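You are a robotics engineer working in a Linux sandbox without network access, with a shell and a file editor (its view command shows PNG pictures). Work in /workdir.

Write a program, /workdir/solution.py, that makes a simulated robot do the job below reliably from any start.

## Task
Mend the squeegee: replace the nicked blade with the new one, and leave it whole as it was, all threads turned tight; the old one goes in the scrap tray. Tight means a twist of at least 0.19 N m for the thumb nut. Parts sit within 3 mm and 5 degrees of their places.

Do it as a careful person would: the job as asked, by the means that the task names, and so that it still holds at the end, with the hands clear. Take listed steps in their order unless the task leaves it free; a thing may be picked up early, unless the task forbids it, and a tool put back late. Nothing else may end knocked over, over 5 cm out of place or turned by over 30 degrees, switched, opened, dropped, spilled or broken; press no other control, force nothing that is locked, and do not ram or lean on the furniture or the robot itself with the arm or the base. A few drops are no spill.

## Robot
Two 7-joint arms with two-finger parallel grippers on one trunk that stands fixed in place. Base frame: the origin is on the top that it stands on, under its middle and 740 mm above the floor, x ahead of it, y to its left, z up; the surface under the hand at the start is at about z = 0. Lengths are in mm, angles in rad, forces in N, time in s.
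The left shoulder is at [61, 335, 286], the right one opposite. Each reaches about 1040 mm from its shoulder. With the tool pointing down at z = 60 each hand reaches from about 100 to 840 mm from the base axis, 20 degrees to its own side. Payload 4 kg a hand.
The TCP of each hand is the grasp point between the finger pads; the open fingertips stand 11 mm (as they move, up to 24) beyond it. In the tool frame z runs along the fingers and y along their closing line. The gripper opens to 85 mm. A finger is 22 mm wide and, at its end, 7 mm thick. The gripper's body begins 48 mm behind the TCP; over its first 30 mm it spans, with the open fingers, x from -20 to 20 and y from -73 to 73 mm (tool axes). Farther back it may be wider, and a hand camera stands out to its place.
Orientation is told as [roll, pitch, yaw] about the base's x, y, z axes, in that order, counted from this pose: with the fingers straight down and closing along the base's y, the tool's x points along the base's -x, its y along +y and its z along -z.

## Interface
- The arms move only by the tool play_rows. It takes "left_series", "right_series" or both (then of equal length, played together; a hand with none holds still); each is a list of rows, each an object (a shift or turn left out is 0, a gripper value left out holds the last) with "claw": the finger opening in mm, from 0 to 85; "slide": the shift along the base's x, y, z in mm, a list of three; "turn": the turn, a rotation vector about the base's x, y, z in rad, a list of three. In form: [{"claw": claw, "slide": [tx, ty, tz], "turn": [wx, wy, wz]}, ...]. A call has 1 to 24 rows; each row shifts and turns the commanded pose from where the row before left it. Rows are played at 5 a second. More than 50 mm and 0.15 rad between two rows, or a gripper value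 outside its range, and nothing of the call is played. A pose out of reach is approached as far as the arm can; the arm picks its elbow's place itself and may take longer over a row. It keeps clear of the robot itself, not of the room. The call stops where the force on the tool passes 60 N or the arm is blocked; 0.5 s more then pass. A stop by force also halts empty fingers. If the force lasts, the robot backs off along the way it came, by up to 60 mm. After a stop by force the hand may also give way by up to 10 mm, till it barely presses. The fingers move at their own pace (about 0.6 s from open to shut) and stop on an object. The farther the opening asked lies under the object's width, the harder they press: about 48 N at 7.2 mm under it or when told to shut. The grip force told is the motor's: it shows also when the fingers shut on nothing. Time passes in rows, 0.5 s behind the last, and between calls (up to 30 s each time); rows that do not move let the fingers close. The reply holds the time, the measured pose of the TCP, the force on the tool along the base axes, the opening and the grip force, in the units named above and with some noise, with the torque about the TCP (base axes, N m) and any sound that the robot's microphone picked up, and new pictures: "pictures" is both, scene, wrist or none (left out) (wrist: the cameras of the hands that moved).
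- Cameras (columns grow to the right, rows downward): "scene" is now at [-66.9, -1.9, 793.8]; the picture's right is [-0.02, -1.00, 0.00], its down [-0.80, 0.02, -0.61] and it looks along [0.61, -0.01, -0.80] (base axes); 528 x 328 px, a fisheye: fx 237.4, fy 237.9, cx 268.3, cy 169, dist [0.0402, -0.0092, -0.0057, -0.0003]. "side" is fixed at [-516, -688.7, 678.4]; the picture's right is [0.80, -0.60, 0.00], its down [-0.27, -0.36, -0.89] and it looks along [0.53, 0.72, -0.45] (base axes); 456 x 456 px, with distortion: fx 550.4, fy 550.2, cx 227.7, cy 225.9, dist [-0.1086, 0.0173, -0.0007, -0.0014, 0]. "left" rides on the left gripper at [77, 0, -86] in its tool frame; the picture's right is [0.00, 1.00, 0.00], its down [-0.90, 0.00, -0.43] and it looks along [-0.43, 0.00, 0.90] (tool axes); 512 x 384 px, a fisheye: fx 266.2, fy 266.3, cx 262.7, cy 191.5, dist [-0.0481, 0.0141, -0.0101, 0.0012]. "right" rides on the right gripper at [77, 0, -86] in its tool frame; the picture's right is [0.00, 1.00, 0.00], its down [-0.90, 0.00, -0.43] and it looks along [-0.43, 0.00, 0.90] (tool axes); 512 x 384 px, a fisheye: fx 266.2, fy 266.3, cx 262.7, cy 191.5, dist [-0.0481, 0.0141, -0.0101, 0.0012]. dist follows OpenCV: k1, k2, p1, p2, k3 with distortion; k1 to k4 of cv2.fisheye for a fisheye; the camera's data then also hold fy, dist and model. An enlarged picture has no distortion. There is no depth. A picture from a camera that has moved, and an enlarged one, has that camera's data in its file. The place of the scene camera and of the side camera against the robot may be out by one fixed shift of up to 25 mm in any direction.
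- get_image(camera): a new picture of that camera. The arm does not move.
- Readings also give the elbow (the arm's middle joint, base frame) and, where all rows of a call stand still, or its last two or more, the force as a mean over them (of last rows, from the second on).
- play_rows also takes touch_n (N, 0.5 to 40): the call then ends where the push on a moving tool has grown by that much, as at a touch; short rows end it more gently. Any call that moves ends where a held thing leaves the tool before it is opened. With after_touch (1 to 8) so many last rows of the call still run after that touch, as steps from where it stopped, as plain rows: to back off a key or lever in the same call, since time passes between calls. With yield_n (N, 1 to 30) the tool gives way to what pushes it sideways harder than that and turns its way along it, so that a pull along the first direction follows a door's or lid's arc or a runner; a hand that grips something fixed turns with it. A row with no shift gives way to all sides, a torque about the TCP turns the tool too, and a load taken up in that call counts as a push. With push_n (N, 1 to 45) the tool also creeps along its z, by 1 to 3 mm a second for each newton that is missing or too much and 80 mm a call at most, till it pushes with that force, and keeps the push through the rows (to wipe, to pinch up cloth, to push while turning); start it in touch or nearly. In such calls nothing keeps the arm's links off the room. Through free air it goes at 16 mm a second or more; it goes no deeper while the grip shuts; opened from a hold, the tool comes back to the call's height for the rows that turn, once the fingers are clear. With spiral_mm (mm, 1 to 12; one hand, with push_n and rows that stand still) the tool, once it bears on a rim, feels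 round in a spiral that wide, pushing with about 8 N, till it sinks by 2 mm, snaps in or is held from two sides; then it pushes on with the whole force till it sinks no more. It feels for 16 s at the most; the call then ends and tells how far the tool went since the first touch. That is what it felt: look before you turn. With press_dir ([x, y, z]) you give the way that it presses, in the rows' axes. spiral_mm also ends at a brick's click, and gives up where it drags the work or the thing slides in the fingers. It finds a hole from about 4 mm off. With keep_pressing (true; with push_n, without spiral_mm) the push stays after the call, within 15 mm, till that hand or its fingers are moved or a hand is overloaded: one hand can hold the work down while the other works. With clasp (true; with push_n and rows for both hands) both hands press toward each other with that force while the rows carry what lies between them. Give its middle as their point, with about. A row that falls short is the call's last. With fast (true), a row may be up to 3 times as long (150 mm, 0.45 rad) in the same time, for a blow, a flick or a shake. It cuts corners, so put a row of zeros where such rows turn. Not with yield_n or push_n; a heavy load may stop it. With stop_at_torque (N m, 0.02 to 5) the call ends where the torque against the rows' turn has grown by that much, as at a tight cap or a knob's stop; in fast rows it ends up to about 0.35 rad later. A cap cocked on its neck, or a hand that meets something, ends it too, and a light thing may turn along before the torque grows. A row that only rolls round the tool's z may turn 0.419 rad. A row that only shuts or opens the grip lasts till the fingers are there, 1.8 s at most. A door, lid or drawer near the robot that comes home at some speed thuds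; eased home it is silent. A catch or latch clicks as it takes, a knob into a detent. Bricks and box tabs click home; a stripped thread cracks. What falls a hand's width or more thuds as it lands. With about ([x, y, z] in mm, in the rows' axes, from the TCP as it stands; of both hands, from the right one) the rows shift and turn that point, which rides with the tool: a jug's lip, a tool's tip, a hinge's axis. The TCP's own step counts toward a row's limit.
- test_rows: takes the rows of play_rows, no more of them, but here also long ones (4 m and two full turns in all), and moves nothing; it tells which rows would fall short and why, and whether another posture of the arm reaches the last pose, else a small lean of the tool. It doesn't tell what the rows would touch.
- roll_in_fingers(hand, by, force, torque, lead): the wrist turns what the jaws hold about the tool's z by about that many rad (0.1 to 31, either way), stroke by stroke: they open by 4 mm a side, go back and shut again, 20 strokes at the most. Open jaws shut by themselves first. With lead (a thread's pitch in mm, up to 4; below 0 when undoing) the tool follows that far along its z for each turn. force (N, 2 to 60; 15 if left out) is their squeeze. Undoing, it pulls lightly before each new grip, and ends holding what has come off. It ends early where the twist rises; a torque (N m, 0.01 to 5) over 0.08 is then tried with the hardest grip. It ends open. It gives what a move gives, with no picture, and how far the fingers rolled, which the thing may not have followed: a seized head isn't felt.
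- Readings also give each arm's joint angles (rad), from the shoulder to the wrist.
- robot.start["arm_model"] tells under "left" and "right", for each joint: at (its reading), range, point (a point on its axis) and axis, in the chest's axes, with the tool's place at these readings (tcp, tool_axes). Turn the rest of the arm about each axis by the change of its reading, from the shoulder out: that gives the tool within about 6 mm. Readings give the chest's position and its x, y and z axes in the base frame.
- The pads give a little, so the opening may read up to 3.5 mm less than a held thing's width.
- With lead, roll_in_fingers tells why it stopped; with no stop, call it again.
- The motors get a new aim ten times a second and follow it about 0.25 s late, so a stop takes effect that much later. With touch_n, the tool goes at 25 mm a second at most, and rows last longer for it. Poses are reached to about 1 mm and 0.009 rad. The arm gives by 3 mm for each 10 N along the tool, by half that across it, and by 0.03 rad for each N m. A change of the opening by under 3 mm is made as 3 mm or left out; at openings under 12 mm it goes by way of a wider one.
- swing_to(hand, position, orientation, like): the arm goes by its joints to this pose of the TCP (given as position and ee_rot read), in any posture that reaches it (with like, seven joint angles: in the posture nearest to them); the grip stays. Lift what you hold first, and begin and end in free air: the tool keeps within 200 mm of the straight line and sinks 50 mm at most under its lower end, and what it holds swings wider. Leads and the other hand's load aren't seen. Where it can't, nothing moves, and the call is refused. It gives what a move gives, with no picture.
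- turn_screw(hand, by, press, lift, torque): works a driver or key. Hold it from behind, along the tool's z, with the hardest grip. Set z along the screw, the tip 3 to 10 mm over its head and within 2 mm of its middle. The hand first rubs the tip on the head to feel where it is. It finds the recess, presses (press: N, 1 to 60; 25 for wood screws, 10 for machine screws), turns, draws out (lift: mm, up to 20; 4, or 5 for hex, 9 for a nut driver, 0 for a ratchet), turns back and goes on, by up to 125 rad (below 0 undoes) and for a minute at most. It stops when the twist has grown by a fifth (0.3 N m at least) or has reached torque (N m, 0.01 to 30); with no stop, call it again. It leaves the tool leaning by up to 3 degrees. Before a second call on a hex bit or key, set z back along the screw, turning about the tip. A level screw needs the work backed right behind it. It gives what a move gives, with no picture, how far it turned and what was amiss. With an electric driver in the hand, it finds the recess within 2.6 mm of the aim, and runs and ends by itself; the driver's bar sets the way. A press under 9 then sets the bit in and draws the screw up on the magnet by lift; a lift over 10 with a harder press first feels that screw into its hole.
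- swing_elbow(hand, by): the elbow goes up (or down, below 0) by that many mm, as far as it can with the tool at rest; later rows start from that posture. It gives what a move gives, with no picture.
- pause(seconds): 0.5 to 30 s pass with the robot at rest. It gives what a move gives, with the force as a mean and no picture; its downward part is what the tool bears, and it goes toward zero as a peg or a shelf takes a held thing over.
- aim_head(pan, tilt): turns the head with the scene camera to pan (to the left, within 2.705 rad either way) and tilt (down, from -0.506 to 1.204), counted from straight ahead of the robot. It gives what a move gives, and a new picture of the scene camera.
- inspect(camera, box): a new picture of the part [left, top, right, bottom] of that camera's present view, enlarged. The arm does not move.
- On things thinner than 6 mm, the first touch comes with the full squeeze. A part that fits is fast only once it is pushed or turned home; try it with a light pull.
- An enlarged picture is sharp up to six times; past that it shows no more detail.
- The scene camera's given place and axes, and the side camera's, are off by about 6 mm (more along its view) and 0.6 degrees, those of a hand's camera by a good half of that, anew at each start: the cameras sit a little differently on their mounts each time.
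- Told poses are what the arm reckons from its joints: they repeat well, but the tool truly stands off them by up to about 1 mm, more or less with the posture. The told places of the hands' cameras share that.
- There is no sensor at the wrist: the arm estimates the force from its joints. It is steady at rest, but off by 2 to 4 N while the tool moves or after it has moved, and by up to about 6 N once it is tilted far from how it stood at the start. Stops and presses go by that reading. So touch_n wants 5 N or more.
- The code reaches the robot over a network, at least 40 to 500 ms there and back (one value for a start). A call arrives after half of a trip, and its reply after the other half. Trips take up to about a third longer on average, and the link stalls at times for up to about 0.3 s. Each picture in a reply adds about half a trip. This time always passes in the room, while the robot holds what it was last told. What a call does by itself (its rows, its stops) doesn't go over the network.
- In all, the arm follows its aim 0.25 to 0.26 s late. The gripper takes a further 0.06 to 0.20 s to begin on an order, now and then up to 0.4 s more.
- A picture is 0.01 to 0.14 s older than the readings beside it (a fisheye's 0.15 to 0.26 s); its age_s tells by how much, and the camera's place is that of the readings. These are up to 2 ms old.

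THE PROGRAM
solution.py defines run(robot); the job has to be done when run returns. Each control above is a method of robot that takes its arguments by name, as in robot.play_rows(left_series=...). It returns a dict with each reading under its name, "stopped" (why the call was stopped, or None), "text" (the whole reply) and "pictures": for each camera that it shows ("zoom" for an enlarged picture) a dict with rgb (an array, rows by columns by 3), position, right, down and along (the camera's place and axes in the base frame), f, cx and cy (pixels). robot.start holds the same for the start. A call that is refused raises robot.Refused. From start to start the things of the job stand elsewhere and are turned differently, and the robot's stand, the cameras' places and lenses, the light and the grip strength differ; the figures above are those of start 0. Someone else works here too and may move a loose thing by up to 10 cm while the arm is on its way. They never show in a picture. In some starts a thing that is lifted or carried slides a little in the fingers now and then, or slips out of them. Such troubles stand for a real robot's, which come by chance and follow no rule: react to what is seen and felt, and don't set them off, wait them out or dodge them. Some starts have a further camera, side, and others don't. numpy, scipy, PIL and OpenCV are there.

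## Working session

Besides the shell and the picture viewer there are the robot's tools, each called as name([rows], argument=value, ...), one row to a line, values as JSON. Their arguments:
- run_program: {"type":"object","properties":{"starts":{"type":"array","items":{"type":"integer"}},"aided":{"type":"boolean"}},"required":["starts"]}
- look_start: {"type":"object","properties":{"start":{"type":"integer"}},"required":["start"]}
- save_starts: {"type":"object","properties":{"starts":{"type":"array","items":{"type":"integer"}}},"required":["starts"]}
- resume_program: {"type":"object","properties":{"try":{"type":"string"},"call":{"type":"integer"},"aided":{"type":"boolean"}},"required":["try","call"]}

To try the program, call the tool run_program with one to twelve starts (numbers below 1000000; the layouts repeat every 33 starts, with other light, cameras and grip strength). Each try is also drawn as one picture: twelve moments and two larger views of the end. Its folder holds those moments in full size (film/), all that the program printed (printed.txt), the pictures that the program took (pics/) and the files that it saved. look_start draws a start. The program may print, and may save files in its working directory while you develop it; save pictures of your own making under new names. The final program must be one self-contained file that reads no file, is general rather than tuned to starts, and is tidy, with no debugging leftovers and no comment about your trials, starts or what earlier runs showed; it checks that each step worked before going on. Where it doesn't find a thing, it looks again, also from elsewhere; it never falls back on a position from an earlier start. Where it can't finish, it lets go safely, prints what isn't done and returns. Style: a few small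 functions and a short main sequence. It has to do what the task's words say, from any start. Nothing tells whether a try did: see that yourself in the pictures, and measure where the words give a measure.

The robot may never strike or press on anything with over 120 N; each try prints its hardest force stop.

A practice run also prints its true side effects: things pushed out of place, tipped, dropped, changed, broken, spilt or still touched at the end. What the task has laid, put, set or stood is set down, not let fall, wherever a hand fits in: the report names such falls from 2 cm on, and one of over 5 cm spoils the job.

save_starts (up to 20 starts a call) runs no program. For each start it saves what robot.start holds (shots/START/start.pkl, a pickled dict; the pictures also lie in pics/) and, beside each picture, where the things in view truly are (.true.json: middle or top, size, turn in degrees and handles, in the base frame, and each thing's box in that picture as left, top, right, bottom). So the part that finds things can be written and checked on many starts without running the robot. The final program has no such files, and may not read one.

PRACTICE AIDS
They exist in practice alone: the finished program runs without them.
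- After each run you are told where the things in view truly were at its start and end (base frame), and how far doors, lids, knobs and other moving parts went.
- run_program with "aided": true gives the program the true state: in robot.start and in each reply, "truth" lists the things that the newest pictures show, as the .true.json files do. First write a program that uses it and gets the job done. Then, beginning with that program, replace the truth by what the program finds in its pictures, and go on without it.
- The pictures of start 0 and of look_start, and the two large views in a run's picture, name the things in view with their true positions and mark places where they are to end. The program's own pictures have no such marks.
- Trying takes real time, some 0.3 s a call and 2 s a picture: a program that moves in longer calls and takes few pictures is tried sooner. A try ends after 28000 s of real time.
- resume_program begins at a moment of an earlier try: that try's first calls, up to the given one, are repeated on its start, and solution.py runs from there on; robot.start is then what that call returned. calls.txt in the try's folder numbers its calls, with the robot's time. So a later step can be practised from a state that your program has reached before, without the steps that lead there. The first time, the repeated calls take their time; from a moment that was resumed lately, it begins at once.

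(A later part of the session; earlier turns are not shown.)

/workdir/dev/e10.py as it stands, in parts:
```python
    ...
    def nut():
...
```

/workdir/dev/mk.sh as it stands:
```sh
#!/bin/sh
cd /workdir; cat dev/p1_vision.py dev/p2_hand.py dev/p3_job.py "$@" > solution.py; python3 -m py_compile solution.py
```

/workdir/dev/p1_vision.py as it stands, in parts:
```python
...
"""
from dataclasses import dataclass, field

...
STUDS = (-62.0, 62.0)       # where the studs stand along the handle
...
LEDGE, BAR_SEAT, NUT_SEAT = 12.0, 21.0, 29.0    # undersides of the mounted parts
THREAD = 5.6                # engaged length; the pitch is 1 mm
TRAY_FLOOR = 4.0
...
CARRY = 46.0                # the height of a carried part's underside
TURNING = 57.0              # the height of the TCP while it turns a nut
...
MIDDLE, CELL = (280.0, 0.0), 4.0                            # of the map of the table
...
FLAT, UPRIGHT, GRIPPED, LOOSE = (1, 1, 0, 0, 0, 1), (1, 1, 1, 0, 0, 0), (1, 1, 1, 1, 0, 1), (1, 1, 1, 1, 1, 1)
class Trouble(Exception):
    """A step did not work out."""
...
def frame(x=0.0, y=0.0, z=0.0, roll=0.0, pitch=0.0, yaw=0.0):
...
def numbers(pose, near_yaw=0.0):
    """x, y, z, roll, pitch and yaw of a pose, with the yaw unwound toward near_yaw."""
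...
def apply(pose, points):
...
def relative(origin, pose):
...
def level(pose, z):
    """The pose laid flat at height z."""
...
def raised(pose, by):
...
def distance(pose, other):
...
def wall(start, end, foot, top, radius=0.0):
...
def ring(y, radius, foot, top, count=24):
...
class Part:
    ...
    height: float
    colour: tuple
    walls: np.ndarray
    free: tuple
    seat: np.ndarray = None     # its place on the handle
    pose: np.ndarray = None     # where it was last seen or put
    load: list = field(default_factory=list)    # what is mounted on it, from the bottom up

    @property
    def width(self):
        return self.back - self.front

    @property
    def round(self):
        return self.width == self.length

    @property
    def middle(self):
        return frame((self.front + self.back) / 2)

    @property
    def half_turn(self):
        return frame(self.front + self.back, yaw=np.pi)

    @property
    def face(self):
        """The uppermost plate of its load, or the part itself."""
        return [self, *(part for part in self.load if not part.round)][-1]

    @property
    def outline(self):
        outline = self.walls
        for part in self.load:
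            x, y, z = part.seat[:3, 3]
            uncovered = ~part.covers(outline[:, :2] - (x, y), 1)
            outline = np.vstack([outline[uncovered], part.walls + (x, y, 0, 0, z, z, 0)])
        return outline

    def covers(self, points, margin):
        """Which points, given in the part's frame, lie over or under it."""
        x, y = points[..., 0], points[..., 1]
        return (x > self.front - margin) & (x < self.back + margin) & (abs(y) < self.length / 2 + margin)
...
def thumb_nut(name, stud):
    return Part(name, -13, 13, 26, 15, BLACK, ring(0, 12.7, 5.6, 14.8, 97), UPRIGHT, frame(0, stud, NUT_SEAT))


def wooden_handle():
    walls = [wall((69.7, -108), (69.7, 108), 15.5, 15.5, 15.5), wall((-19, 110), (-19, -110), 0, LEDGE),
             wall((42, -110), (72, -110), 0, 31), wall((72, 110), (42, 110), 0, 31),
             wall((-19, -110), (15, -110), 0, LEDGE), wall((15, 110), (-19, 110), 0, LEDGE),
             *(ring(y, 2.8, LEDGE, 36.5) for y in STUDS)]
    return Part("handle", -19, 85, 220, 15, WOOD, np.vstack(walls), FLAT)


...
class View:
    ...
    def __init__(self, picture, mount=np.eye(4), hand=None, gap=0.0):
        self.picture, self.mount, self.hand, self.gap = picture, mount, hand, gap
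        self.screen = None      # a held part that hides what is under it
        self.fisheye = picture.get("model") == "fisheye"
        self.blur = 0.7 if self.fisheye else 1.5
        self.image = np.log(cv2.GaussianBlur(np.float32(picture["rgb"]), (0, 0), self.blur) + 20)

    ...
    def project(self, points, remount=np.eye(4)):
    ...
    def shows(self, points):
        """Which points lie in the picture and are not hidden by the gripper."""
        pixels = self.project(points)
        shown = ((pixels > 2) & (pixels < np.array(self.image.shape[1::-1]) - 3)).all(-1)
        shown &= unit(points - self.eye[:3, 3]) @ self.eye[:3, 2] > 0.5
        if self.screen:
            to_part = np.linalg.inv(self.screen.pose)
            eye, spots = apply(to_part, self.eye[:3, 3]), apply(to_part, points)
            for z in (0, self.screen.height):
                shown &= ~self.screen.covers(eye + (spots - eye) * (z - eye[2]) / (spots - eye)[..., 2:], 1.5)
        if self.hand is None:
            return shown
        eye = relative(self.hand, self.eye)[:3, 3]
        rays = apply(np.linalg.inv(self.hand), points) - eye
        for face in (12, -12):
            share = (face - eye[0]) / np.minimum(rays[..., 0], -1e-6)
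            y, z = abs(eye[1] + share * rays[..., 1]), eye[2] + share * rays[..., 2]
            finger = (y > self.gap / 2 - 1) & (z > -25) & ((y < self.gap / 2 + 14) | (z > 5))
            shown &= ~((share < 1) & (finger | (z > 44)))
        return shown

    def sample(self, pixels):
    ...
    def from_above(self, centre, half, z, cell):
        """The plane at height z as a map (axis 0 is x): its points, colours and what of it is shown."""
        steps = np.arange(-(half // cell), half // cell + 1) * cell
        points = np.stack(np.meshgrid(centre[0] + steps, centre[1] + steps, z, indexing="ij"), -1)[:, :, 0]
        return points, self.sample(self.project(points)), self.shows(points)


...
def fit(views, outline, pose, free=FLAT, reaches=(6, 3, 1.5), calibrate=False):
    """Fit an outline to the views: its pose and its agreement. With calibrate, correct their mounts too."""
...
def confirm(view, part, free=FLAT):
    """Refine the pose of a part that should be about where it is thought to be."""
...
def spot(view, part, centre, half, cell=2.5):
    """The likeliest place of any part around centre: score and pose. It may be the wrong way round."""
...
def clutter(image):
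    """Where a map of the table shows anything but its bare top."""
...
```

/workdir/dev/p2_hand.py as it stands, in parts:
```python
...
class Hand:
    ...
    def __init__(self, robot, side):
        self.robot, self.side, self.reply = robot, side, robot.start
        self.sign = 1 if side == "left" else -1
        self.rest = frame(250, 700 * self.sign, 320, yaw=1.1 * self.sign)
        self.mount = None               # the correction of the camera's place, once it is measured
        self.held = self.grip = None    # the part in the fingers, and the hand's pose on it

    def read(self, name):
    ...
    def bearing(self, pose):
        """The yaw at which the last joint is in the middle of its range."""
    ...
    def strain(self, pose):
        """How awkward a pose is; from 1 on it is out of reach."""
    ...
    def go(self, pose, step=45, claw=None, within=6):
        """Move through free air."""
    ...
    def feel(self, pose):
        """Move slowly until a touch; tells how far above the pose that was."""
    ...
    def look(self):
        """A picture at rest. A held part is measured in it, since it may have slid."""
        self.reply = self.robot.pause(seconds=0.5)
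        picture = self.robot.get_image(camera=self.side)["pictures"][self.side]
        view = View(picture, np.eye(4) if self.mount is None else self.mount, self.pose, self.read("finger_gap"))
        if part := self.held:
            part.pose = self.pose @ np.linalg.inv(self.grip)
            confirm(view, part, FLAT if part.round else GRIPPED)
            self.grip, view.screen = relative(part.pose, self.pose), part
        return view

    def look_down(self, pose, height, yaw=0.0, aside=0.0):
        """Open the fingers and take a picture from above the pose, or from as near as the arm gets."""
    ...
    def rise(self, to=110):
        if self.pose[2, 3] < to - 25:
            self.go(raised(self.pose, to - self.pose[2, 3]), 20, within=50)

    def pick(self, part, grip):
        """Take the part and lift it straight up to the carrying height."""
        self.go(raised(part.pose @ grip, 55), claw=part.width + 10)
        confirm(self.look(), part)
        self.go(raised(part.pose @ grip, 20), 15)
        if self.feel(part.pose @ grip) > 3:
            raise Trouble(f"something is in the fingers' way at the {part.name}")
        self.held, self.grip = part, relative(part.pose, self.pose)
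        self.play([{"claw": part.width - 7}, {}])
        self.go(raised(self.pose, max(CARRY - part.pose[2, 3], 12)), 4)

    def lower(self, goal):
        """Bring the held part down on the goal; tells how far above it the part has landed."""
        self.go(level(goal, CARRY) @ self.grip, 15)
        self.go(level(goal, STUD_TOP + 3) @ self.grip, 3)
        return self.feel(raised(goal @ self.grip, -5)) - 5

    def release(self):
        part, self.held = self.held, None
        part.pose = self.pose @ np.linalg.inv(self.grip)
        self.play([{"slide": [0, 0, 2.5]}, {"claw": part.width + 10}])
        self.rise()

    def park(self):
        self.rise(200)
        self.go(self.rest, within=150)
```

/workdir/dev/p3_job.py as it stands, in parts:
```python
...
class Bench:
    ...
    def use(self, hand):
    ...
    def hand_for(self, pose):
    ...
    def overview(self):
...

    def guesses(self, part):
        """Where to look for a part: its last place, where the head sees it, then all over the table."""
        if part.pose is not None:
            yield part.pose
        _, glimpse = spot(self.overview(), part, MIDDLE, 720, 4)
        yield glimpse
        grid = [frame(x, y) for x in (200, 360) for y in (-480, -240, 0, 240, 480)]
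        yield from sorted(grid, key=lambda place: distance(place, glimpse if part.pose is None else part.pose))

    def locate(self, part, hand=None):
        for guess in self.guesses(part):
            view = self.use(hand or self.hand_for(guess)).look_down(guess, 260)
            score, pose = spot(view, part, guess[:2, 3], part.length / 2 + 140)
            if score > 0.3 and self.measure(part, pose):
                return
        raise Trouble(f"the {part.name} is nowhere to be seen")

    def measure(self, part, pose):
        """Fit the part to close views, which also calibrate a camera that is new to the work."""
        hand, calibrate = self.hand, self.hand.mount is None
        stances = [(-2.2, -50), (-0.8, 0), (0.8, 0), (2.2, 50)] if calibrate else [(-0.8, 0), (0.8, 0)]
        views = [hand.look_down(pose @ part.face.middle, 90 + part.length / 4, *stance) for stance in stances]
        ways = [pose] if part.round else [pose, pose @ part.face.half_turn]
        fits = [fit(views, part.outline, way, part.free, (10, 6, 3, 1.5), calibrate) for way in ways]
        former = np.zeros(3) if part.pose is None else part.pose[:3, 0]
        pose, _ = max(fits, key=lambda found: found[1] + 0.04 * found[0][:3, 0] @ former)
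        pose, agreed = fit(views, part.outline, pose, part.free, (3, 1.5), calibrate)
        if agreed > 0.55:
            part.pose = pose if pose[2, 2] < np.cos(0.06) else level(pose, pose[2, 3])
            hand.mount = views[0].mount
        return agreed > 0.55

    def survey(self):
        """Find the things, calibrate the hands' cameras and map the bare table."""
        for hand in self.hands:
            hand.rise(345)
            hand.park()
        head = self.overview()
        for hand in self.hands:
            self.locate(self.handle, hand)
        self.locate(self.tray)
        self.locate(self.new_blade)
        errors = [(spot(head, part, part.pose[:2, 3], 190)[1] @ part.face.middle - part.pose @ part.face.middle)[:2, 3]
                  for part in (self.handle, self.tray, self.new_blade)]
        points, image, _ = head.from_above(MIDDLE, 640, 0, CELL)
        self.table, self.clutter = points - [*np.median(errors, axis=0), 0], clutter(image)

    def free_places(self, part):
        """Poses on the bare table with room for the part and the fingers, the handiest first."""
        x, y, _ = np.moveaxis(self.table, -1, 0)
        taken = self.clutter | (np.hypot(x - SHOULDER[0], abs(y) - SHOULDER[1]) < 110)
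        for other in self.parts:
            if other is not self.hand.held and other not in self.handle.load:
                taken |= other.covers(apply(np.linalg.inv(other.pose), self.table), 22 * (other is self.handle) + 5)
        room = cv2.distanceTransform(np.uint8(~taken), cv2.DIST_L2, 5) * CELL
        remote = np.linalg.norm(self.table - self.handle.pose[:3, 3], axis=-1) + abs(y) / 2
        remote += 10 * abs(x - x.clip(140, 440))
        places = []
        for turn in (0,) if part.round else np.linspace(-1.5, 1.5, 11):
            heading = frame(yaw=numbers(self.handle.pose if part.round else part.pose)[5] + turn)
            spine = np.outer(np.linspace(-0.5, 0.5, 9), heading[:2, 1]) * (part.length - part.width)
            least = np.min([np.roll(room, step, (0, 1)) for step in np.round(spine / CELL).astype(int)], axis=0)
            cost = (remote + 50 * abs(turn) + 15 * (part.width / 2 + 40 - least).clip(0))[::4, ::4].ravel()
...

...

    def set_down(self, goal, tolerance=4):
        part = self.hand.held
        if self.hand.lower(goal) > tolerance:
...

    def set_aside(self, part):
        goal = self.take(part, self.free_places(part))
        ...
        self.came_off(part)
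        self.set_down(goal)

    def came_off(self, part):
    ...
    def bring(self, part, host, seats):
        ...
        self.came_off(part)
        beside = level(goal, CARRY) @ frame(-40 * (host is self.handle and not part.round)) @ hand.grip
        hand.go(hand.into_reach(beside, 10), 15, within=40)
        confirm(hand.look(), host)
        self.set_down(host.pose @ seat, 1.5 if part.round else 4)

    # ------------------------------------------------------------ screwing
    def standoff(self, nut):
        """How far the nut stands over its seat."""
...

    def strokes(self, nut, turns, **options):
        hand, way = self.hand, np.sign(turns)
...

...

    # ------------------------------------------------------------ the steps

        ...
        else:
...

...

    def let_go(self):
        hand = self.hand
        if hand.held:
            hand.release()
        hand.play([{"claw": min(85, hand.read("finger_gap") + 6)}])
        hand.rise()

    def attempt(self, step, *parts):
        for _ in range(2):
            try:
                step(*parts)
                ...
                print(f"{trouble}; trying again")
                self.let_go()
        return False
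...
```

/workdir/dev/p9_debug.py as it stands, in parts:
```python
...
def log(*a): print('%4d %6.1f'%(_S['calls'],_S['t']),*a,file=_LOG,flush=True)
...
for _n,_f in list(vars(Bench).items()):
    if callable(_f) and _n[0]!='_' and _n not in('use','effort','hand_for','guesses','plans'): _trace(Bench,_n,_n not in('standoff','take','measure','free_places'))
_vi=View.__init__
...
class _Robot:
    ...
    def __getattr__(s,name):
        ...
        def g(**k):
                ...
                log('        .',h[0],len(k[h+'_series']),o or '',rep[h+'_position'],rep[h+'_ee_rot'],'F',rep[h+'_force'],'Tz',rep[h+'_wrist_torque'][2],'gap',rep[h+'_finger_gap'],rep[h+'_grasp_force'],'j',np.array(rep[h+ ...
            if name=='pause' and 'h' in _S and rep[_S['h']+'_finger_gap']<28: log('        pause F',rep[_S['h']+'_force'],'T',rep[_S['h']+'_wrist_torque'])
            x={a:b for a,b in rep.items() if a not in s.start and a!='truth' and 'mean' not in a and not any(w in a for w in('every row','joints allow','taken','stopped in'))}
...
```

```bash
cd /workdir && python3 - <<'E'
def sub(s,a,b,new):
    i=s.index(a); j=s.index(b,i) if b else len(s); return s[:i]+new+s[j:]
s=open('dev/p1_vision.py').read()
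s=sub(s,"    walls = [wall((69.7","    return Part(\"handle\"",'''    walls = [wall((70.5, -104), (70.5, 104), 16.8, 16.8, 15.5), wall((-19.2, 110), (-19.2, -110), 1, 11),
             wall((42, -110.4), (72, -110.4), 2, 29), wall((72, 110.4), (42, 110.4), 2, 29),
             wall((-19, -110.4), (15, -110.4), 1, 11), wall((15, 110.4), (-19, 110.4), 1, 11),
             *(ring(y, 2.6, LEDGE, 36.5) for y in STUDS)]
''')
s=s.replace("ring(0, 12.7, 5.6, 14.8, 97)","ring(0, 12.7, 5.9, 15.1, 97)").replace("THREAD = 5.6 ","THREAD = 6.0 ")
s=s.replace("        self.screen = None      # a held part that hides what is under it","        self.screens = []       # parts that hide what is under them")
s=sub(s,"        if self.screen:","        if self.hand is None",'''        for screen in self.screens:
            eye, spots = (apply(np.linalg.inv(screen.pose), each) for each in (self.eye[:3, 3], points))
            for z in (0, screen.height):
                shown &= ~screen.covers(eye + (spots - eye) * (z - eye[2]) / (spots - eye)[..., 2:], 1.5)
''')
s=s.replace("return points, self.sample(self.project(points)), self.shows(points)","in_reach = (points[..., 0] > 0) & (points[..., 0] < 620)\n        return points, self.sample(self.project(points)), self.shows(points) & in_reach")
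s=s.replace("LEANS =","TIGHT = 0.26                # N m, as a mean of noisy readings; the job asks for 0.19\nLEANS =")
open('dev/p1_vision.py','w').write(s)

s=open('dev/p2_hand.py').read()
s=s.replace("frame(250, 700 * self.sign, 320, yaw=1.1 * self.sign)","frame(340, 740 * self.sign, 330, yaw=self.sign)\n        self.aim = self.pose            # the commanded pose, which is steadier than the measured one")
s=sub(s,"    @property\n    def place","    def go(",'''    @property
    def place(self):
        """The numbers of the aim, with the yaw unwound as the last joint is."""
        return numbers(self.aim, self.bearing(self.aim) - self.sign * self.read("joint angles")[6])

    def track(self, rows):
        """Move the aim along with the rows; where the hand has not followed, the aim is at the hand."""
        for row in rows:
            self.aim[:3, 3] += row.get("slide", 0)
            self.aim[:3, :3] = Rotation.from_rotvec(row.get("turn", (0, 0, 0))).as_matrix() @ self.aim[:3, :3]
        lag = numbers(self.pose, self.place[5]) - self.place
        self.aim = frame(*self.place + lag * np.where(abs(lag) > np.repeat([2, 0.02], 3), 1, 0.25))

    def play(self, rows, **options):
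        """Play any number of rows; tells why they were stopped, if they were."""
        for first in range(0, len(rows), 24):
            self.reply = self.robot.play_rows(**{f"{self.side}_series": rows[first:first + 24]}, **options)
            self.track(rows[first:first + 24])
            if self.held and abs(self.read("finger_gap") - self.held.width) > 4:
                part, self.held = self.held, None
                part.pose = level(self.pose @ np.linalg.inv(self.grip), 0)
                raise Trouble(f"the {part.name} is not in the fingers")
            if self.reply["stopped"]:
                return self.reply["stopped"]

''')
s=s.replace("self.grip, view.screen = relative(part.pose, self.pose), part","self.grip, view.screens = relative(part.pose, self.pose), [part]")
s=s.replace("confirm(view, part, FLAT if part.round else GRIPPED)","confirm(view, part, np.minimum(part.free, FLAT if part.round else GRIPPED))")
s=s.replace("part.width - 7}","part.width - 15}")
s=sub(s,"    def lower(",None,'''    def lower(self, goal):
        """Bring the held part down on the goal; tells how far above it the part has landed."""
        self.go(level(goal, CARRY) @ self.grip, 15)
        return self.feel(raised(goal @ self.grip, -5)) - 5

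    def lift(self):
        underside = (self.aim @ np.linalg.inv(self.grip))[2, 3]
        self.go(raised(self.aim, max(CARRY - underside, 3)), 4)

    def release(self):
        part, self.held = self.held, None
        part.pose = self.pose @ np.linalg.inv(self.grip)
        self.play([{"claw": part.width + 10}])
        self.rise()

    def park(self):
        """Go to rest at the side, and bring the elbow back to its plain posture."""
        self.rise(200)
        self.go(self.rest, within=np.inf)
        if abs(self.read("joint angles")[2]) > 1:
            told = numbers(self.rest @ frame(yaw=np.pi)).tolist()
            with suppress(self.robot.Refused):
                self.reply = self.robot.swing_to(hand=self.side, position=told[:3], orientation=told[3:],
                                                 like=[-self.sign, 0.3, 0, 1.4, 0, 1.4, 0])
                self.aim = self.pose
''')
s=s.replace("        self.go(raised(self.pose, max(CARRY - part.pose[2, 3], 12)), 4)\n","        self.lift()\n")
s=s.replace("self.go(raised(self.pose, to - self.pose[2, 3]), 20, within=50)","self.go(raised(self.aim, to - self.aim[2, 3]), 20, within=np.inf)")
open('dev/p2_hand.py','w').write(s)
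s=open('dev/p1_vision.py').read(); s=s.replace("from dataclasses","from contextlib import suppress\nfrom dataclasses"); open('dev/p1_vision.py','w').write(s)

s=open('dev/p3_job.py').read()
s=sub(s,"    def guesses","    def free_places",'''    def guesses(self, part):
        """Where to look for a part: its last place, where the head sees it, then all over the table."""
        yield part.pose
        yield spot(self.overview(), part, MIDDLE, 720, CELL)[1]
        grid = [frame(x, y) for x in (200, 360) for y in (-480, -240, 0, 240, 480)]
        yield from sorted(grid, key=lambda place: distance(place, part.pose))

    def locate(self, part, hand=None):
        for guess in self.guesses(part):
            view = self.use(hand or self.hand_for(guess)).look_down(guess, 250)
            score, pose = spot(view, part, guess[:2, 3], part.length / 2 + 140)
            if score > 0.3 and self.measure(part, pose):
                return
        raise Trouble(f"the {part.name} is nowhere to be seen")

    def measure(self, part, pose):
        """Fit the part to close views, which also calibrate a camera that is new to the work."""
        hand, calibrate = self.hand, self.hand.mount is None
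        stances = [(-2.2, -50), (-0.8, 0), (0.8, 0), (2.2, 50)] if calibrate else [(-0.8, 0), (0.8, 0)]
        views = [hand.look_down(pose @ part.face.middle, 90 + part.length / 4, *stance) for stance in stances]
        free, former = np.minimum(part.free, GRIPPED), part.pose[:3, 0] * (not calibrate)
        fits = [fit(views, part.outline, way, free, (10, 6, 3, 1.5), calibrate)
                for way in (pose, pose @ part.face.half_turn)]
        pose, _ = max(fits, key=lambda found: found[1] + 0.04 * found[0][:3, 0] @ former)
        pose, agreed = fit(views, part.outline, pose, free, (3, 1.5), calibrate)
        if agreed > 0.55:
            part.pose = pose if pose[2, 2] < np.cos(0.02) else level(pose, pose[2, 3])
            hand.mount = views[0].mount
        return agreed > 0.55

    def survey(self):
        """Find the things, calibrate the hands' cameras and map the bare table."""
        for hand in self.hands:
            hand.rise(345)
            hand.park()
        head, things = self.overview(), (self.handle, self.tray, self.new_blade)
        for part in things:
            part.pose = spot(head, part, MIDDLE, 720, CELL)[1]
        glimpses = np.array([(part.pose @ part.face.middle)[:3, 3] for part in things])
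        for hand, part in zip(self.hands, (self.new_blade, self.tray)):
            self.locate(self.handle, hand)
        self.locate(self.tray)
        self.locate(self.new_blade)
        errors = glimpses - [(part.pose @ part.face.middle)[:3, 3] for part in things]
        points, image, _ = head.from_above(MIDDLE, 640, 0, CELL)
        self.table, self.clutter = points - np.median(errors, axis=0).clip(-35, 35) * (1, 1, 0), clutter(image)

''').replace("for hand, part in zip(self.hands, (self.new_blade, self.tray)):","for hand in self.hands:")
s=sub(s,"    def set_down","    def set_aside",'''    def set_down(self, goals, tolerance=4):
        """Release the held part on the first of the goals that it goes right down on."""
        hand, name = self.hand, self.hand.held.name
        for goal in goals:
            if hand.lower(goal) < tolerance:
                return hand.release()
            hand.lift()
            hand.look()
        raise Trouble(f"the {name} does not go down to its place")

''')
s=s.replace("self.set_down(goal)\n","self.set_down([goal])\n")
s=s.replace("        self.set_down(host.pose @ seat, 1.5 if part.round else 4)\n","""        around = [frame(), *(frame(*point[:2]) for point in ring(0, 1.3, 0, 0, 4))]
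        self.set_down([host.pose @ seat @ shift for shift in around], 1.5 if part.round else 4)
""")
s=s.replace("""        beside = level(goal, CARRY) @ frame(-40 * (host is self.handle and not part.round)) @ hand.grip
""","""        beside = level(goal, CARRY) @ frame(-40 * (host is self.handle), -seat[1, 3]) @ hand.grip
""")
s=sub(s,"    def strokes","    # ------------------------------------------------------------ the steps",'''    def straddle(self, nut, yaw):
        """Bring the open fingers down round a nut on its stud."""
        over = frame(*nut.pose[:2, 3], TURNING)
        stance = over @ frame(yaw=self.hand.bearing(over) + yaw)
        self.hand.go(raised(stance, 22), claw=36)
        if self.hand.feel(stance) > 3:
            raise Trouble(f"something is in the fingers' way at the {nut.name}")
        return stance

    def run_nut(self, nut, turns, claw):
        """Turn a nut stroke by stroke, pressing down so that the squeegee does not turn along."""
        hand, strokes = self.hand, int(abs(turns) / 0.7) + 1
        sweep = turns * 2 * np.pi / strokes
        stance = self.straddle(nut, -sweep / 2)
        rows = [{"claw": claw}, *[{"turn": [0, 0, sweep / 11]}] * 11,
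                {"claw": 36}, *[{"turn": [0, 0, -sweep / 11]}] * 11]
        for _ in range(strokes):
            if stopped := hand.play(rows, push_n=11, stop_at_torque=0.9):
                raise Trouble(f"the {nut.name} does not turn: {stopped}")
            if distance(hand.pose, stance) > 1.5:
                hand.go(stance)
        hand.rise()

    def twist(self, stance):
        """Give the nut a short turn with the hardest grip; tells the torque that it took."""
        hand = self.hand
        hand.play([{"claw": 10}, {}, {"turn": [0, 0, -0.2]}], push_n=15)
        gripped, loaded = hand.read("finger_gap") > 20, hand.read("wrist_torque")[2]
        hand.let_go()
        unloaded = hand.read("wrist_torque")[2]
        hand.go(stance)
        return (loaded - unloaded) * gripped

    def unscrew(self, nut):
        self.run_nut(nut, THREAD + 0.7 - self.standoff(nut), claw=10)
        if self.standoff(nut) < THREAD - 0.7:
            raise Trouble(f"the {nut.name} is still on its thread")

    def tighten(self, nut):
        """Run the nut down with a light grip, which slips once it is home, then twist it tight."""
        self.run_nut(nut, -self.standoff(nut) - 0.5, claw=20)
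        if self.standoff(nut) > 0.7:
            raise Trouble(f"the {nut.name} is not down on the bar")
        stance, torques = self.straddle(nut, 0), []
        while len(torques) < 4 or np.mean(torques[-4:]) < TIGHT:
            if len(torques) == 12:
                raise Trouble(f"the {nut.name} does not get tight")
            torques.append(self.twist(stance))
        self.hand.rise()
        print(f"The {nut.name} is tight at {np.mean(torques[-4:]):.2f} N m.")

''')
s=sub(s,"    def let_go","    def attempt",'''    def recover(self):
        """Empty the hand without dropping anything, and take it out of the way."""
        hand = self.hand
        with suppress(Trouble):
            if hand.held:
                hand.lift()
                hand.held.pose = hand.pose @ np.linalg.inv(hand.grip)
                places = [place for place in self.free_places(hand.held) if hand.strain(place @ hand.grip) < 1]
                hand.lower([*places, level(hand.held.pose, 0)][0])
        with suppress(Trouble):
            if hand.held:
                hand.feel(level(hand.pose @ np.linalg.inv(hand.grip), -2) @ hand.grip)
                hand.release()
            hand.let_go()
            hand.park()

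''')
s=s.replace("self.let_go()","self.recover()").replace("for _ in range(2):\n            try","for _ in range(3):\n            try")
open('dev/p3_job.py','w').write(s)
s=open('dev/p2_hand.py').read()
s=s.replace('''    def park(self):''','''    def let_go(self):
        """Open the fingers while taking back any push, so that they do not spring down."""
        self.play([{"claw": min(85, self.read("finger_gap") + 11), "slide": [0, 0, 4]}, {}, {}])

    def park(self):''')
open('dev/p2_hand.py','w').write(s)
s=open('dev/p9_debug.py').read()
s=s.replace("'measure','free_places')","'measure','free_places','twist')")
s=s.replace("            if name=='pause'","            if name=='swing_to': log('   swing',rep[k['hand']+'_position'],rep[k['hand']+'_joint angles'])\n            if name=='pause'")
open('dev/p9_debug.py','w').write(s)
E
dev/mk.sh dev/p9_debug.py; nproc
```

```text
2
```

run_program(starts=[0,1,2,3,4,5,6,8], aided=true)

```text
start 0: the program ran to its end; ended at 540 s after 225 calls; force stops 0; side effects: none; picture: runs/018_start0/film.png
truly, at the start (base frame, mm): squeegee handle middle [223.0, 203.0, 18.0], turned -64.0 degrees; new blade middle [242.0, 537.0, 17.0], turned -124.0 degrees; clamp bar middle [194.0, 189.0, 25.0], turned -64.0 degrees; thumb nut middle [167.0, 245.0, 36.0], turned -64.0 degrees; thumb nut middle [221.0, 133.0, 36.0], turned -64.0 degrees; nicked blade middle [182.0, 183.0, 16.0], turned -64.0 degrees; scrap top [171.0, -88.0, 4.0], turned -77.0 degrees; leaflet middle [495.0, 228.0, 133.0], turned -83.0 degrees; blade rest middle [242.0, 537.0, 6.0], turned -124.0 degrees; scrap tray middle [171.0, -88.0, 15.0], turned -77.0 degrees
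truly, at the end (base frame, mm): squeegee handle middle [224.0, 209.0, 18.0], turned -65.0 degrees; new blade middle [242.0, 537.0, 17.0], turned -124.0 degrees; clamp bar middle [194.0, 194.0, 25.0], turned -65.0 degrees; thumb nut middle [168.0, 251.0, 37.0], turned 10.0 degrees; thumb nut middle [283.0, 18.0, 8.0], turned 149.0 degrees; nicked blade middle [182.0, 189.0, 16.0], turned -65.0 degrees; scrap top [171.0, -88.0, 4.0], turned -77.0 degrees; sky piece middle [329.0, -804.0, 12.0], turned -99.0 degrees; cloud piece middle [344.0, -683.0, 12.0], turned -78.0 degrees; headland piece middle [232.0, -675.0, 12.0], turned -73.0 degrees; hull piece middle [219.0, -812.0, 12.0], turned -104.0 degrees; blade rest middle [242.0, 537.0, 6.0], turned -124.0 degrees; relief ink tin middle [640.0, -632.0, 28.0], turned -67.0 degrees; leaflet middle [604.0, -1012.0, 133.0], turned -90.0 degrees
the second nut is still on its thread; trying again
the second nut is still on its thread; trying again
the second nut is still on its thread; trying again
Not done: take off second nut
Not done: take off clamp bar
Not done: scrap nicked blade
Not done: mount new blade
Not done: mount clamp bar
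Not done: mount first nut
Not done: mount second nut

start 1: the program ran to its end; ended at 808 s after 300 calls; force stops 0; side effects: none; picture: runs/018_start1/film.png
truly, at the start (base frame, mm): squeegee handle middle [304.0, 53.0, 18.0], turned -75.0 degrees; new blade middle [236.0, 302.0, 17.0], turned -74.0 degrees; clamp bar middle [272.0, 44.0, 25.0], turned -75.0 degrees; thumb nut middle [256.0, 104.0, 36.0], turned -75.0 degrees; thumb nut middle [288.0, -16.0, 36.0], turned -75.0 degrees; nicked blade middle [259.0, 41.0, 16.0], turned -75.0 degrees; scrap top [236.0, -289.0, 4.0], turned -82.0 degrees; leaflet middle [536.0, 135.0, 133.0], turned -91.0 degrees; blade rest middle [236.0, 302.0, 6.0], turned -74.0 degrees; scrap tray middle [236.0, -289.0, 15.0], turned -82.0 degrees; screen ink pot middle [570.0, -438.0, 65.0], turned -102.0 degrees
truly, at the end (base frame, mm): squeegee handle middle [306.0, 54.0, 18.0], turned -74.0 degrees; new blade middle [236.0, 302.0, 17.0], turned -74.0 degrees; clamp bar middle [417.0, -213.0, 4.0], turned -75.0 degrees; thumb nut middle [145.0, 60.0, 8.0], turned -37.0 degrees; thumb nut middle [161.0, -5.0, 8.0], turned -159.0 degrees; nicked blade middle [257.0, -262.0, 22.0], turned -82.0 degrees; scrap top [236.0, -289.0, 4.0], turned -82.0 degrees; cloud piece middle [294.0, -833.0, 12.0], turned -78.0 degrees; headland piece middle [182.0, -825.0, 12.0], turned -73.0 degrees; relief ink tin middle [570.0, -662.0, 35.0], turned -84.0 degrees; sky piece middle [280.0, -954.0, 12.0], turned -99.0 degrees; relief ink tin middle [590.0, -782.0, 28.0], turned -67.0 degrees; hull piece middle [170.0, -962.0, 12.0], turned -104.0 degrees
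the scrap tray is not where it should be; trying again
the scrap tray is not where it should be; trying again
the nicked blade is not in the fingers; trying again
Not done: scrap nicked blade
Not done: mount new blade
Not done: mount clamp bar
Not done: mount first nut
Not done: mount second nut

start 2: the program ran to its end; ended at 1279 s after 441 calls; force stops 0; side effects: none; picture: runs/018_start2/film.png
truly, at the start (base frame, mm): squeegee handle middle [215.0, -119.0, 18.0], turned -123.0 degrees; new blade middle [220.0, 179.0, 17.0], turned -115.0 degrees; clamp bar middle [187.0, -101.0, 25.0], turned -123.0 degrees; thumb nut middle [221.0, -49.0, 36.0], turned -123.0 degrees; thumb nut middle [153.0, -153.0, 36.0], turned -123.0 degrees; nicked blade middle [176.0, -94.0, 16.0], turned -123.0 degrees; scrap top [312.0, -444.0, 4.0], turned -85.0 degrees; leaflet middle [486.0, -44.0, 133.0], turned -98.0 degrees; screen ink pot middle [570.0, -588.0, 65.0], turned -102.0 degrees; scrap tray middle [312.0, -444.0, 15.0], turned -85.0 degrees; blade rest middle [220.0, 179.0, 6.0], turned -115.0 degrees; relief ink tin middle [570.0, -812.0, 35.0], turned -84.0 degrees
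truly, at the end (base frame, mm): squeegee handle middle [215.0, -121.0, 18.0], turned -123.0 degrees; new blade middle [177.0, -96.0, 16.0], turned -123.0 degrees; clamp bar middle [189.0, -103.0, 25.0], turned -123.0 degrees; thumb nut middle [222.0, -51.0, 36.0], turned -34.0 degrees; thumb nut middle [154.0, -155.0, 36.0], turned -127.0 degrees; nicked blade middle [312.0, -442.0, 9.0], turned -85.0 degrees; scrap top [312.0, -444.0, 4.0], turned -85.0 degrees; relief ink tin middle [570.0, -812.0, 35.0], turned -84.0 degrees; screen ink pot middle [570.0, -588.0, 65.0], turned -102.0 degrees; cloud piece middle [294.0, -983.0, 12.0], turned -78.0 degrees; headland piece middle [183.0, -975.0, 12.0], turned -73.0 degrees; relief ink tin middle [590.0, -932.0, 28.0], turned -67.0 degrees; scrap tray middle [312.0, -444.0, 15.0], turned -85.0 degrees
The first nut is tight at 0.40 N m.
The second nut is tight at 0.26 N m.

start 3: the program ran to its end; ended at 858 s after 309 calls; force stops 0; side effects: none; picture: runs/018_start3/film.png
truly, at the start (base frame, mm): squeegee handle middle [232.0, 20.0, 18.0], turned -110.0 degrees; new blade middle [270.0, 279.0, 17.0], turned -123.0 degrees; clamp bar middle [201.0, 31.0, 25.0], turned -110.0 degrees; thumb nut middle [222.0, 89.0, 36.0], turned -110.0 degrees; thumb nut middle [180.0, -27.0, 36.0], turned -110.0 degrees; nicked blade middle [188.0, 36.0, 16.0], turned -110.0 degrees; scrap top [222.0, -299.0, 4.0], turned -102.0 degrees; leaflet middle [581.0, -22.0, 133.0], turned -96.0 degrees; blade rest middle [270.0, 279.0, 6.0], turned -123.0 degrees; scrap tray middle [222.0, -299.0, 15.0], turned -102.0 degrees
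truly, at the end (base frame, mm): squeegee handle middle [232.0, 22.0, 18.0], turned -110.0 degrees; new blade middle [270.0, 279.0, 17.0], turned -123.0 degrees; clamp bar middle [381.0, -180.0, 4.0], turned -93.0 degrees; thumb nut middle [397.0, 60.0, 8.0], turned -179.0 degrees; thumb nut middle [365.0, -5.0, 8.0], turned -90.0 degrees; nicked blade middle [397.0, 189.0, 5.0], turned -68.0 degrees; scrap top [222.0, -299.0, 4.0], turned -102.0 degrees; cloud piece middle [344.0, -883.0, 12.0], turned -78.0 degrees; headland piece middle [232.0, -875.0, 12.0], turned -73.0 degrees; relief ink tin middle [620.0, -712.0, 35.0], turned -84.0 degrees; sky piece middle [329.0, -1004.0, 12.0], turned -99.0 degrees; relief ink tin middle [640.0, -832.0, 28.0], turned -67.0 degrees; hull piece middle [219.0, -1012.0, 12.0], turned -104.0 degrees
the scrap tray is not where it should be; trying again
the scrap tray is not where it should be; trying again
the scrap tray is not where it should be; trying again
Not done: scrap nicked blade
Not done: mount new blade
Not done: mount clamp bar
Not done: mount first nut
Not done: mount second nut

start 4: the program ran to its end; ended at 1335 s after 435 calls; force stops 0; side effects: none; picture: runs/018_start4/film.png
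truly, at the start (base frame, mm): squeegee handle middle [314.0, -132.0, 18.0], turned -155.0 degrees; new blade middle [126.0, 155.0, 17.0], turned -83.0 degrees; clamp bar middle [300.0, -102.0, 25.0], turned -155.0 degrees; thumb nut middle [357.0, -76.0, 36.0], turned -155.0 degrees; thumb nut middle [244.0, -128.0, 36.0], turned -155.0 degrees; nicked blade middle [295.0, -90.0, 16.0], turned -155.0 degrees; scrap top [278.0, -413.0, 4.0], turned -74.0 degrees; leaflet middle [572.0, -114.0, 133.0], turned -93.0 degrees; screen ink pot middle [620.0, -588.0, 65.0], turned -102.0 degrees; scrap tray middle [278.0, -413.0, 15.0], turned -74.0 degrees; relief ink tin middle [620.0, -812.0, 35.0], turned -84.0 degrees
truly, at the end (base frame, mm): squeegee handle middle [315.0, -134.0, 18.0], turned -155.0 degrees; new blade middle [296.0, -93.0, 16.0], turned -155.0 degrees; clamp bar middle [302.0, -104.0, 25.0], turned -156.0 degrees; thumb nut middle [358.0, -79.0, 36.0], turned 76.0 degrees; thumb nut middle [245.0, -130.0, 36.0], turned -61.0 degrees; nicked blade middle [275.0, -410.0, 9.0], turned 106.0 degrees; scrap top [278.0, -413.0, 4.0], turned -74.0 degrees; cloud piece middle [344.0, -983.0, 12.0], turned -78.0 degrees; relief ink tin middle [620.0, -812.0, 35.0], turned -84.0 degrees; headland piece middle [232.0, -975.0, 12.0], turned -73.0 degrees; screen ink pot middle [620.0, -588.0, 65.0], turned -102.0 degrees
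The first nut is tight at 0.42 N m.
The second nut is tight at 0.39 N m.

start 5: the program ran to its end; ended at 852 s after 317 calls; force stops 0; side effects: none; picture: runs/018_start5/film.png
truly, at the start (base frame, mm): squeegee handle middle [300.0, 162.0, 18.0], turned -140.0 degrees; new blade middle [168.0, 480.0, 17.0], turned -71.0 degrees; clamp bar middle [279.0, 187.0, 25.0], turned -140.0 degrees; thumb nut middle [326.0, 227.0, 36.0], turned -140.0 degrees; thumb nut middle [231.0, 147.0, 36.0], turned -140.0 degrees; nicked blade middle [270.0, 197.0, 16.0], turned -140.0 degrees; scrap top [147.0, -124.0, 4.0], turned -94.0 degrees; leaflet middle [578.0, 287.0, 133.0], turned -87.0 degrees; blade rest middle [168.0, 480.0, 6.0], turned -71.0 degrees; scrap tray middle [147.0, -124.0, 15.0], turned -94.0 degrees
truly, at the end (base frame, mm): squeegee handle middle [300.0, 164.0, 18.0], turned -140.0 degrees; new blade middle [168.0, 480.0, 17.0], turned -71.0 degrees; clamp bar middle [384.0, -41.0, 4.0], turned -140.0 degrees; thumb nut middle [384.0, 56.0, 8.0], turned 158.0 degrees; thumb nut middle [321.0, 7.0, 8.0], turned -178.0 degrees; nicked blade middle [434.0, -138.0, 5.0], turned -129.0 degrees; scrap top [147.0, -124.0, 4.0], turned -94.0 degrees; sky piece middle [329.0, -804.0, 12.0], turned -99.0 degrees; cloud piece middle [344.0, -683.0, 12.0], turned -78.0 degrees; headland piece middle [232.0, -675.0, 12.0], turned -73.0 degrees; hull piece middle [219.0, -812.0, 12.0], turned -104.0 degrees; relief ink tin middle [640.0, -632.0, 28.0], turned -67.0 degrees; leaflet middle [604.0, -1012.0, 133.0], turned -90.0 degrees; blade rest middle [168.0, 480.0, 6.0], turned -71.0 degrees
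the scrap tray is not where it should be; trying again
the scrap tray is not where it should be; trying again
the scrap tray is not where it should be; trying again
Not done: scrap nicked blade
Not done: mount new blade
Not done: mount clamp bar
Not done: mount first nut
Not done: mount second nut

start 6: the program ran to its end; ended at 407 s after 174 calls; force stops 0; side effects: none; picture: runs/018_start6/film.png
truly, at the start (base frame, mm): squeegee handle middle [269.0, 16.0, 18.0], turned -102.0 degrees; new blade middle [225.0, 337.0, 17.0], turned -61.0 degrees; clamp bar middle [236.0, 23.0, 25.0], turned -102.0 degrees; thumb nut middle [250.0, 83.0, 36.0], turned -102.0 degrees; thumb nut middle [224.0, -38.0, 36.0], turned -102.0 degrees; nicked blade middle [224.0, 25.0, 16.0], turned -102.0 degrees; scrap top [372.0, -352.0, 4.0], turned -63.0 degrees; leaflet middle [535.0, 91.0, 133.0], turned -76.0 degrees; scrap tray middle [372.0, -352.0, 15.0], turned -63.0 degrees; blade rest middle [225.0, 337.0, 6.0], turned -61.0 degrees; screen ink pot middle [620.0, -488.0, 65.0], turned -102.0 degrees
truly, at the end (base frame, mm): squeegee handle middle [410.0, 53.0, 18.0], turned -73.0 degrees; new blade middle [225.0, 337.0, 17.0], turned -61.0 degrees; clamp bar middle [379.0, 43.0, 25.0], turned -73.0 degrees; thumb nut middle [360.0, 102.0, 36.0], turned -73.0 degrees; thumb nut middle [397.0, -16.0, 42.0], turned 130.0 degrees; nicked blade middle [366.0, 39.0, 16.0], turned -73.0 degrees; scrap top [372.0, -352.0, 4.0], turned -63.0 degrees; cloud piece middle [344.0, -883.0, 12.0], turned -78.0 degrees; headland piece middle [232.0, -875.0, 12.0], turned -73.0 degrees; relief ink tin middle [620.0, -712.0, 35.0], turned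 -84.0 degrees; sky piece middle [330.0, -1004.0, 12.0], turned -99.0 degrees; hull piece middle [220.0, -1012.0, 12.0], turned -104.0 degrees; relief ink tin middle [640.0, -832.0, 28.0], turned -67.0 degrees
the handle is not where it should be; trying again
the first nut does not go down to its place; trying again
the first nut does not go down to its place; trying again
Not done: take off first nut
Not done: take off second nut
Not done: take off clamp bar
Not done: scrap nicked blade
Not done: mount new blade
Not done: mount clamp bar
Not done: mount first nut
Not done: mount second nut

start 8: the program ran to its end; ended at 428 s after 185 calls; force stops 0; side effects: none; picture: runs/018_start8/film.png
truly, at the start (base frame, mm): squeegee handle middle [175.0, -4.0, 18.0], turned -100.0 degrees; new blade middle [288.0, 256.0, 17.0], turned -52.0 degrees; clamp bar middle [142.0, 2.0, 25.0], turned -100.0 degrees; thumb nut middle [153.0, 63.0, 36.0], turned -100.0 degrees; thumb nut middle [132.0, -59.0, 36.0], turned -100.0 degrees; nicked blade middle [130.0, 4.0, 16.0], turned -100.0 degrees; scrap top [298.0, -328.0, 4.0], turned -72.0 degrees; leaflet middle [533.0, -72.0, 133.0], turned -91.0 degrees; blade rest middle [288.0, 256.0, 6.0], turned -52.0 degrees; scrap tray middle [298.0, -328.0, 15.0], turned -72.0 degrees; screen ink pot middle [620.0, -488.0, 65.0], turned -102.0 degrees
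truly, at the end (base frame, mm): squeegee handle middle [298.0, 69.0, 18.0], turned -50.0 degrees; new blade middle [288.0, 256.0, 17.0], turned -52.0 degrees; clamp bar middle [273.0, 48.0, 25.0], turned -50.0 degrees; thumb nut middle [234.0, 96.0, 36.0], turned -50.0 degrees; thumb nut middle [313.0, 0.0, 42.0], turned 124.0 degrees; nicked blade middle [263.0, 40.0, 16.0], turned -50.0 degrees; scrap top [298.0, -328.0, 4.0], turned -72.0 degrees; cloud piece middle [344.0, -883.0, 12.0], turned -78.0 degrees; headland piece middle [232.0, -875.0, 12.0], turned -73.0 degrees; relief ink tin middle [620.0, -712.0, 35.0], turned -84.0 degrees; sky piece middle [330.0, -1004.0, 12.0], turned -99.0 degrees; hull piece middle [220.0, -1012.0, 12.0], turned -104.0 degrees; relief ink tin middle [640.0, -832.0, 28.0], turned -67.0 degrees
the first nut does not go down to its place; trying again
the first nut does not go down to its place; trying again
the first nut does not go down to its place; trying again
Not done: take off first nut
Not done: take off second nut
Not done: take off clamp bar
Not done: scrap nicked blade
Not done: mount new blade
Not done: mount clamp bar
Not done: mount first nut
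Not done: mount second nut
```

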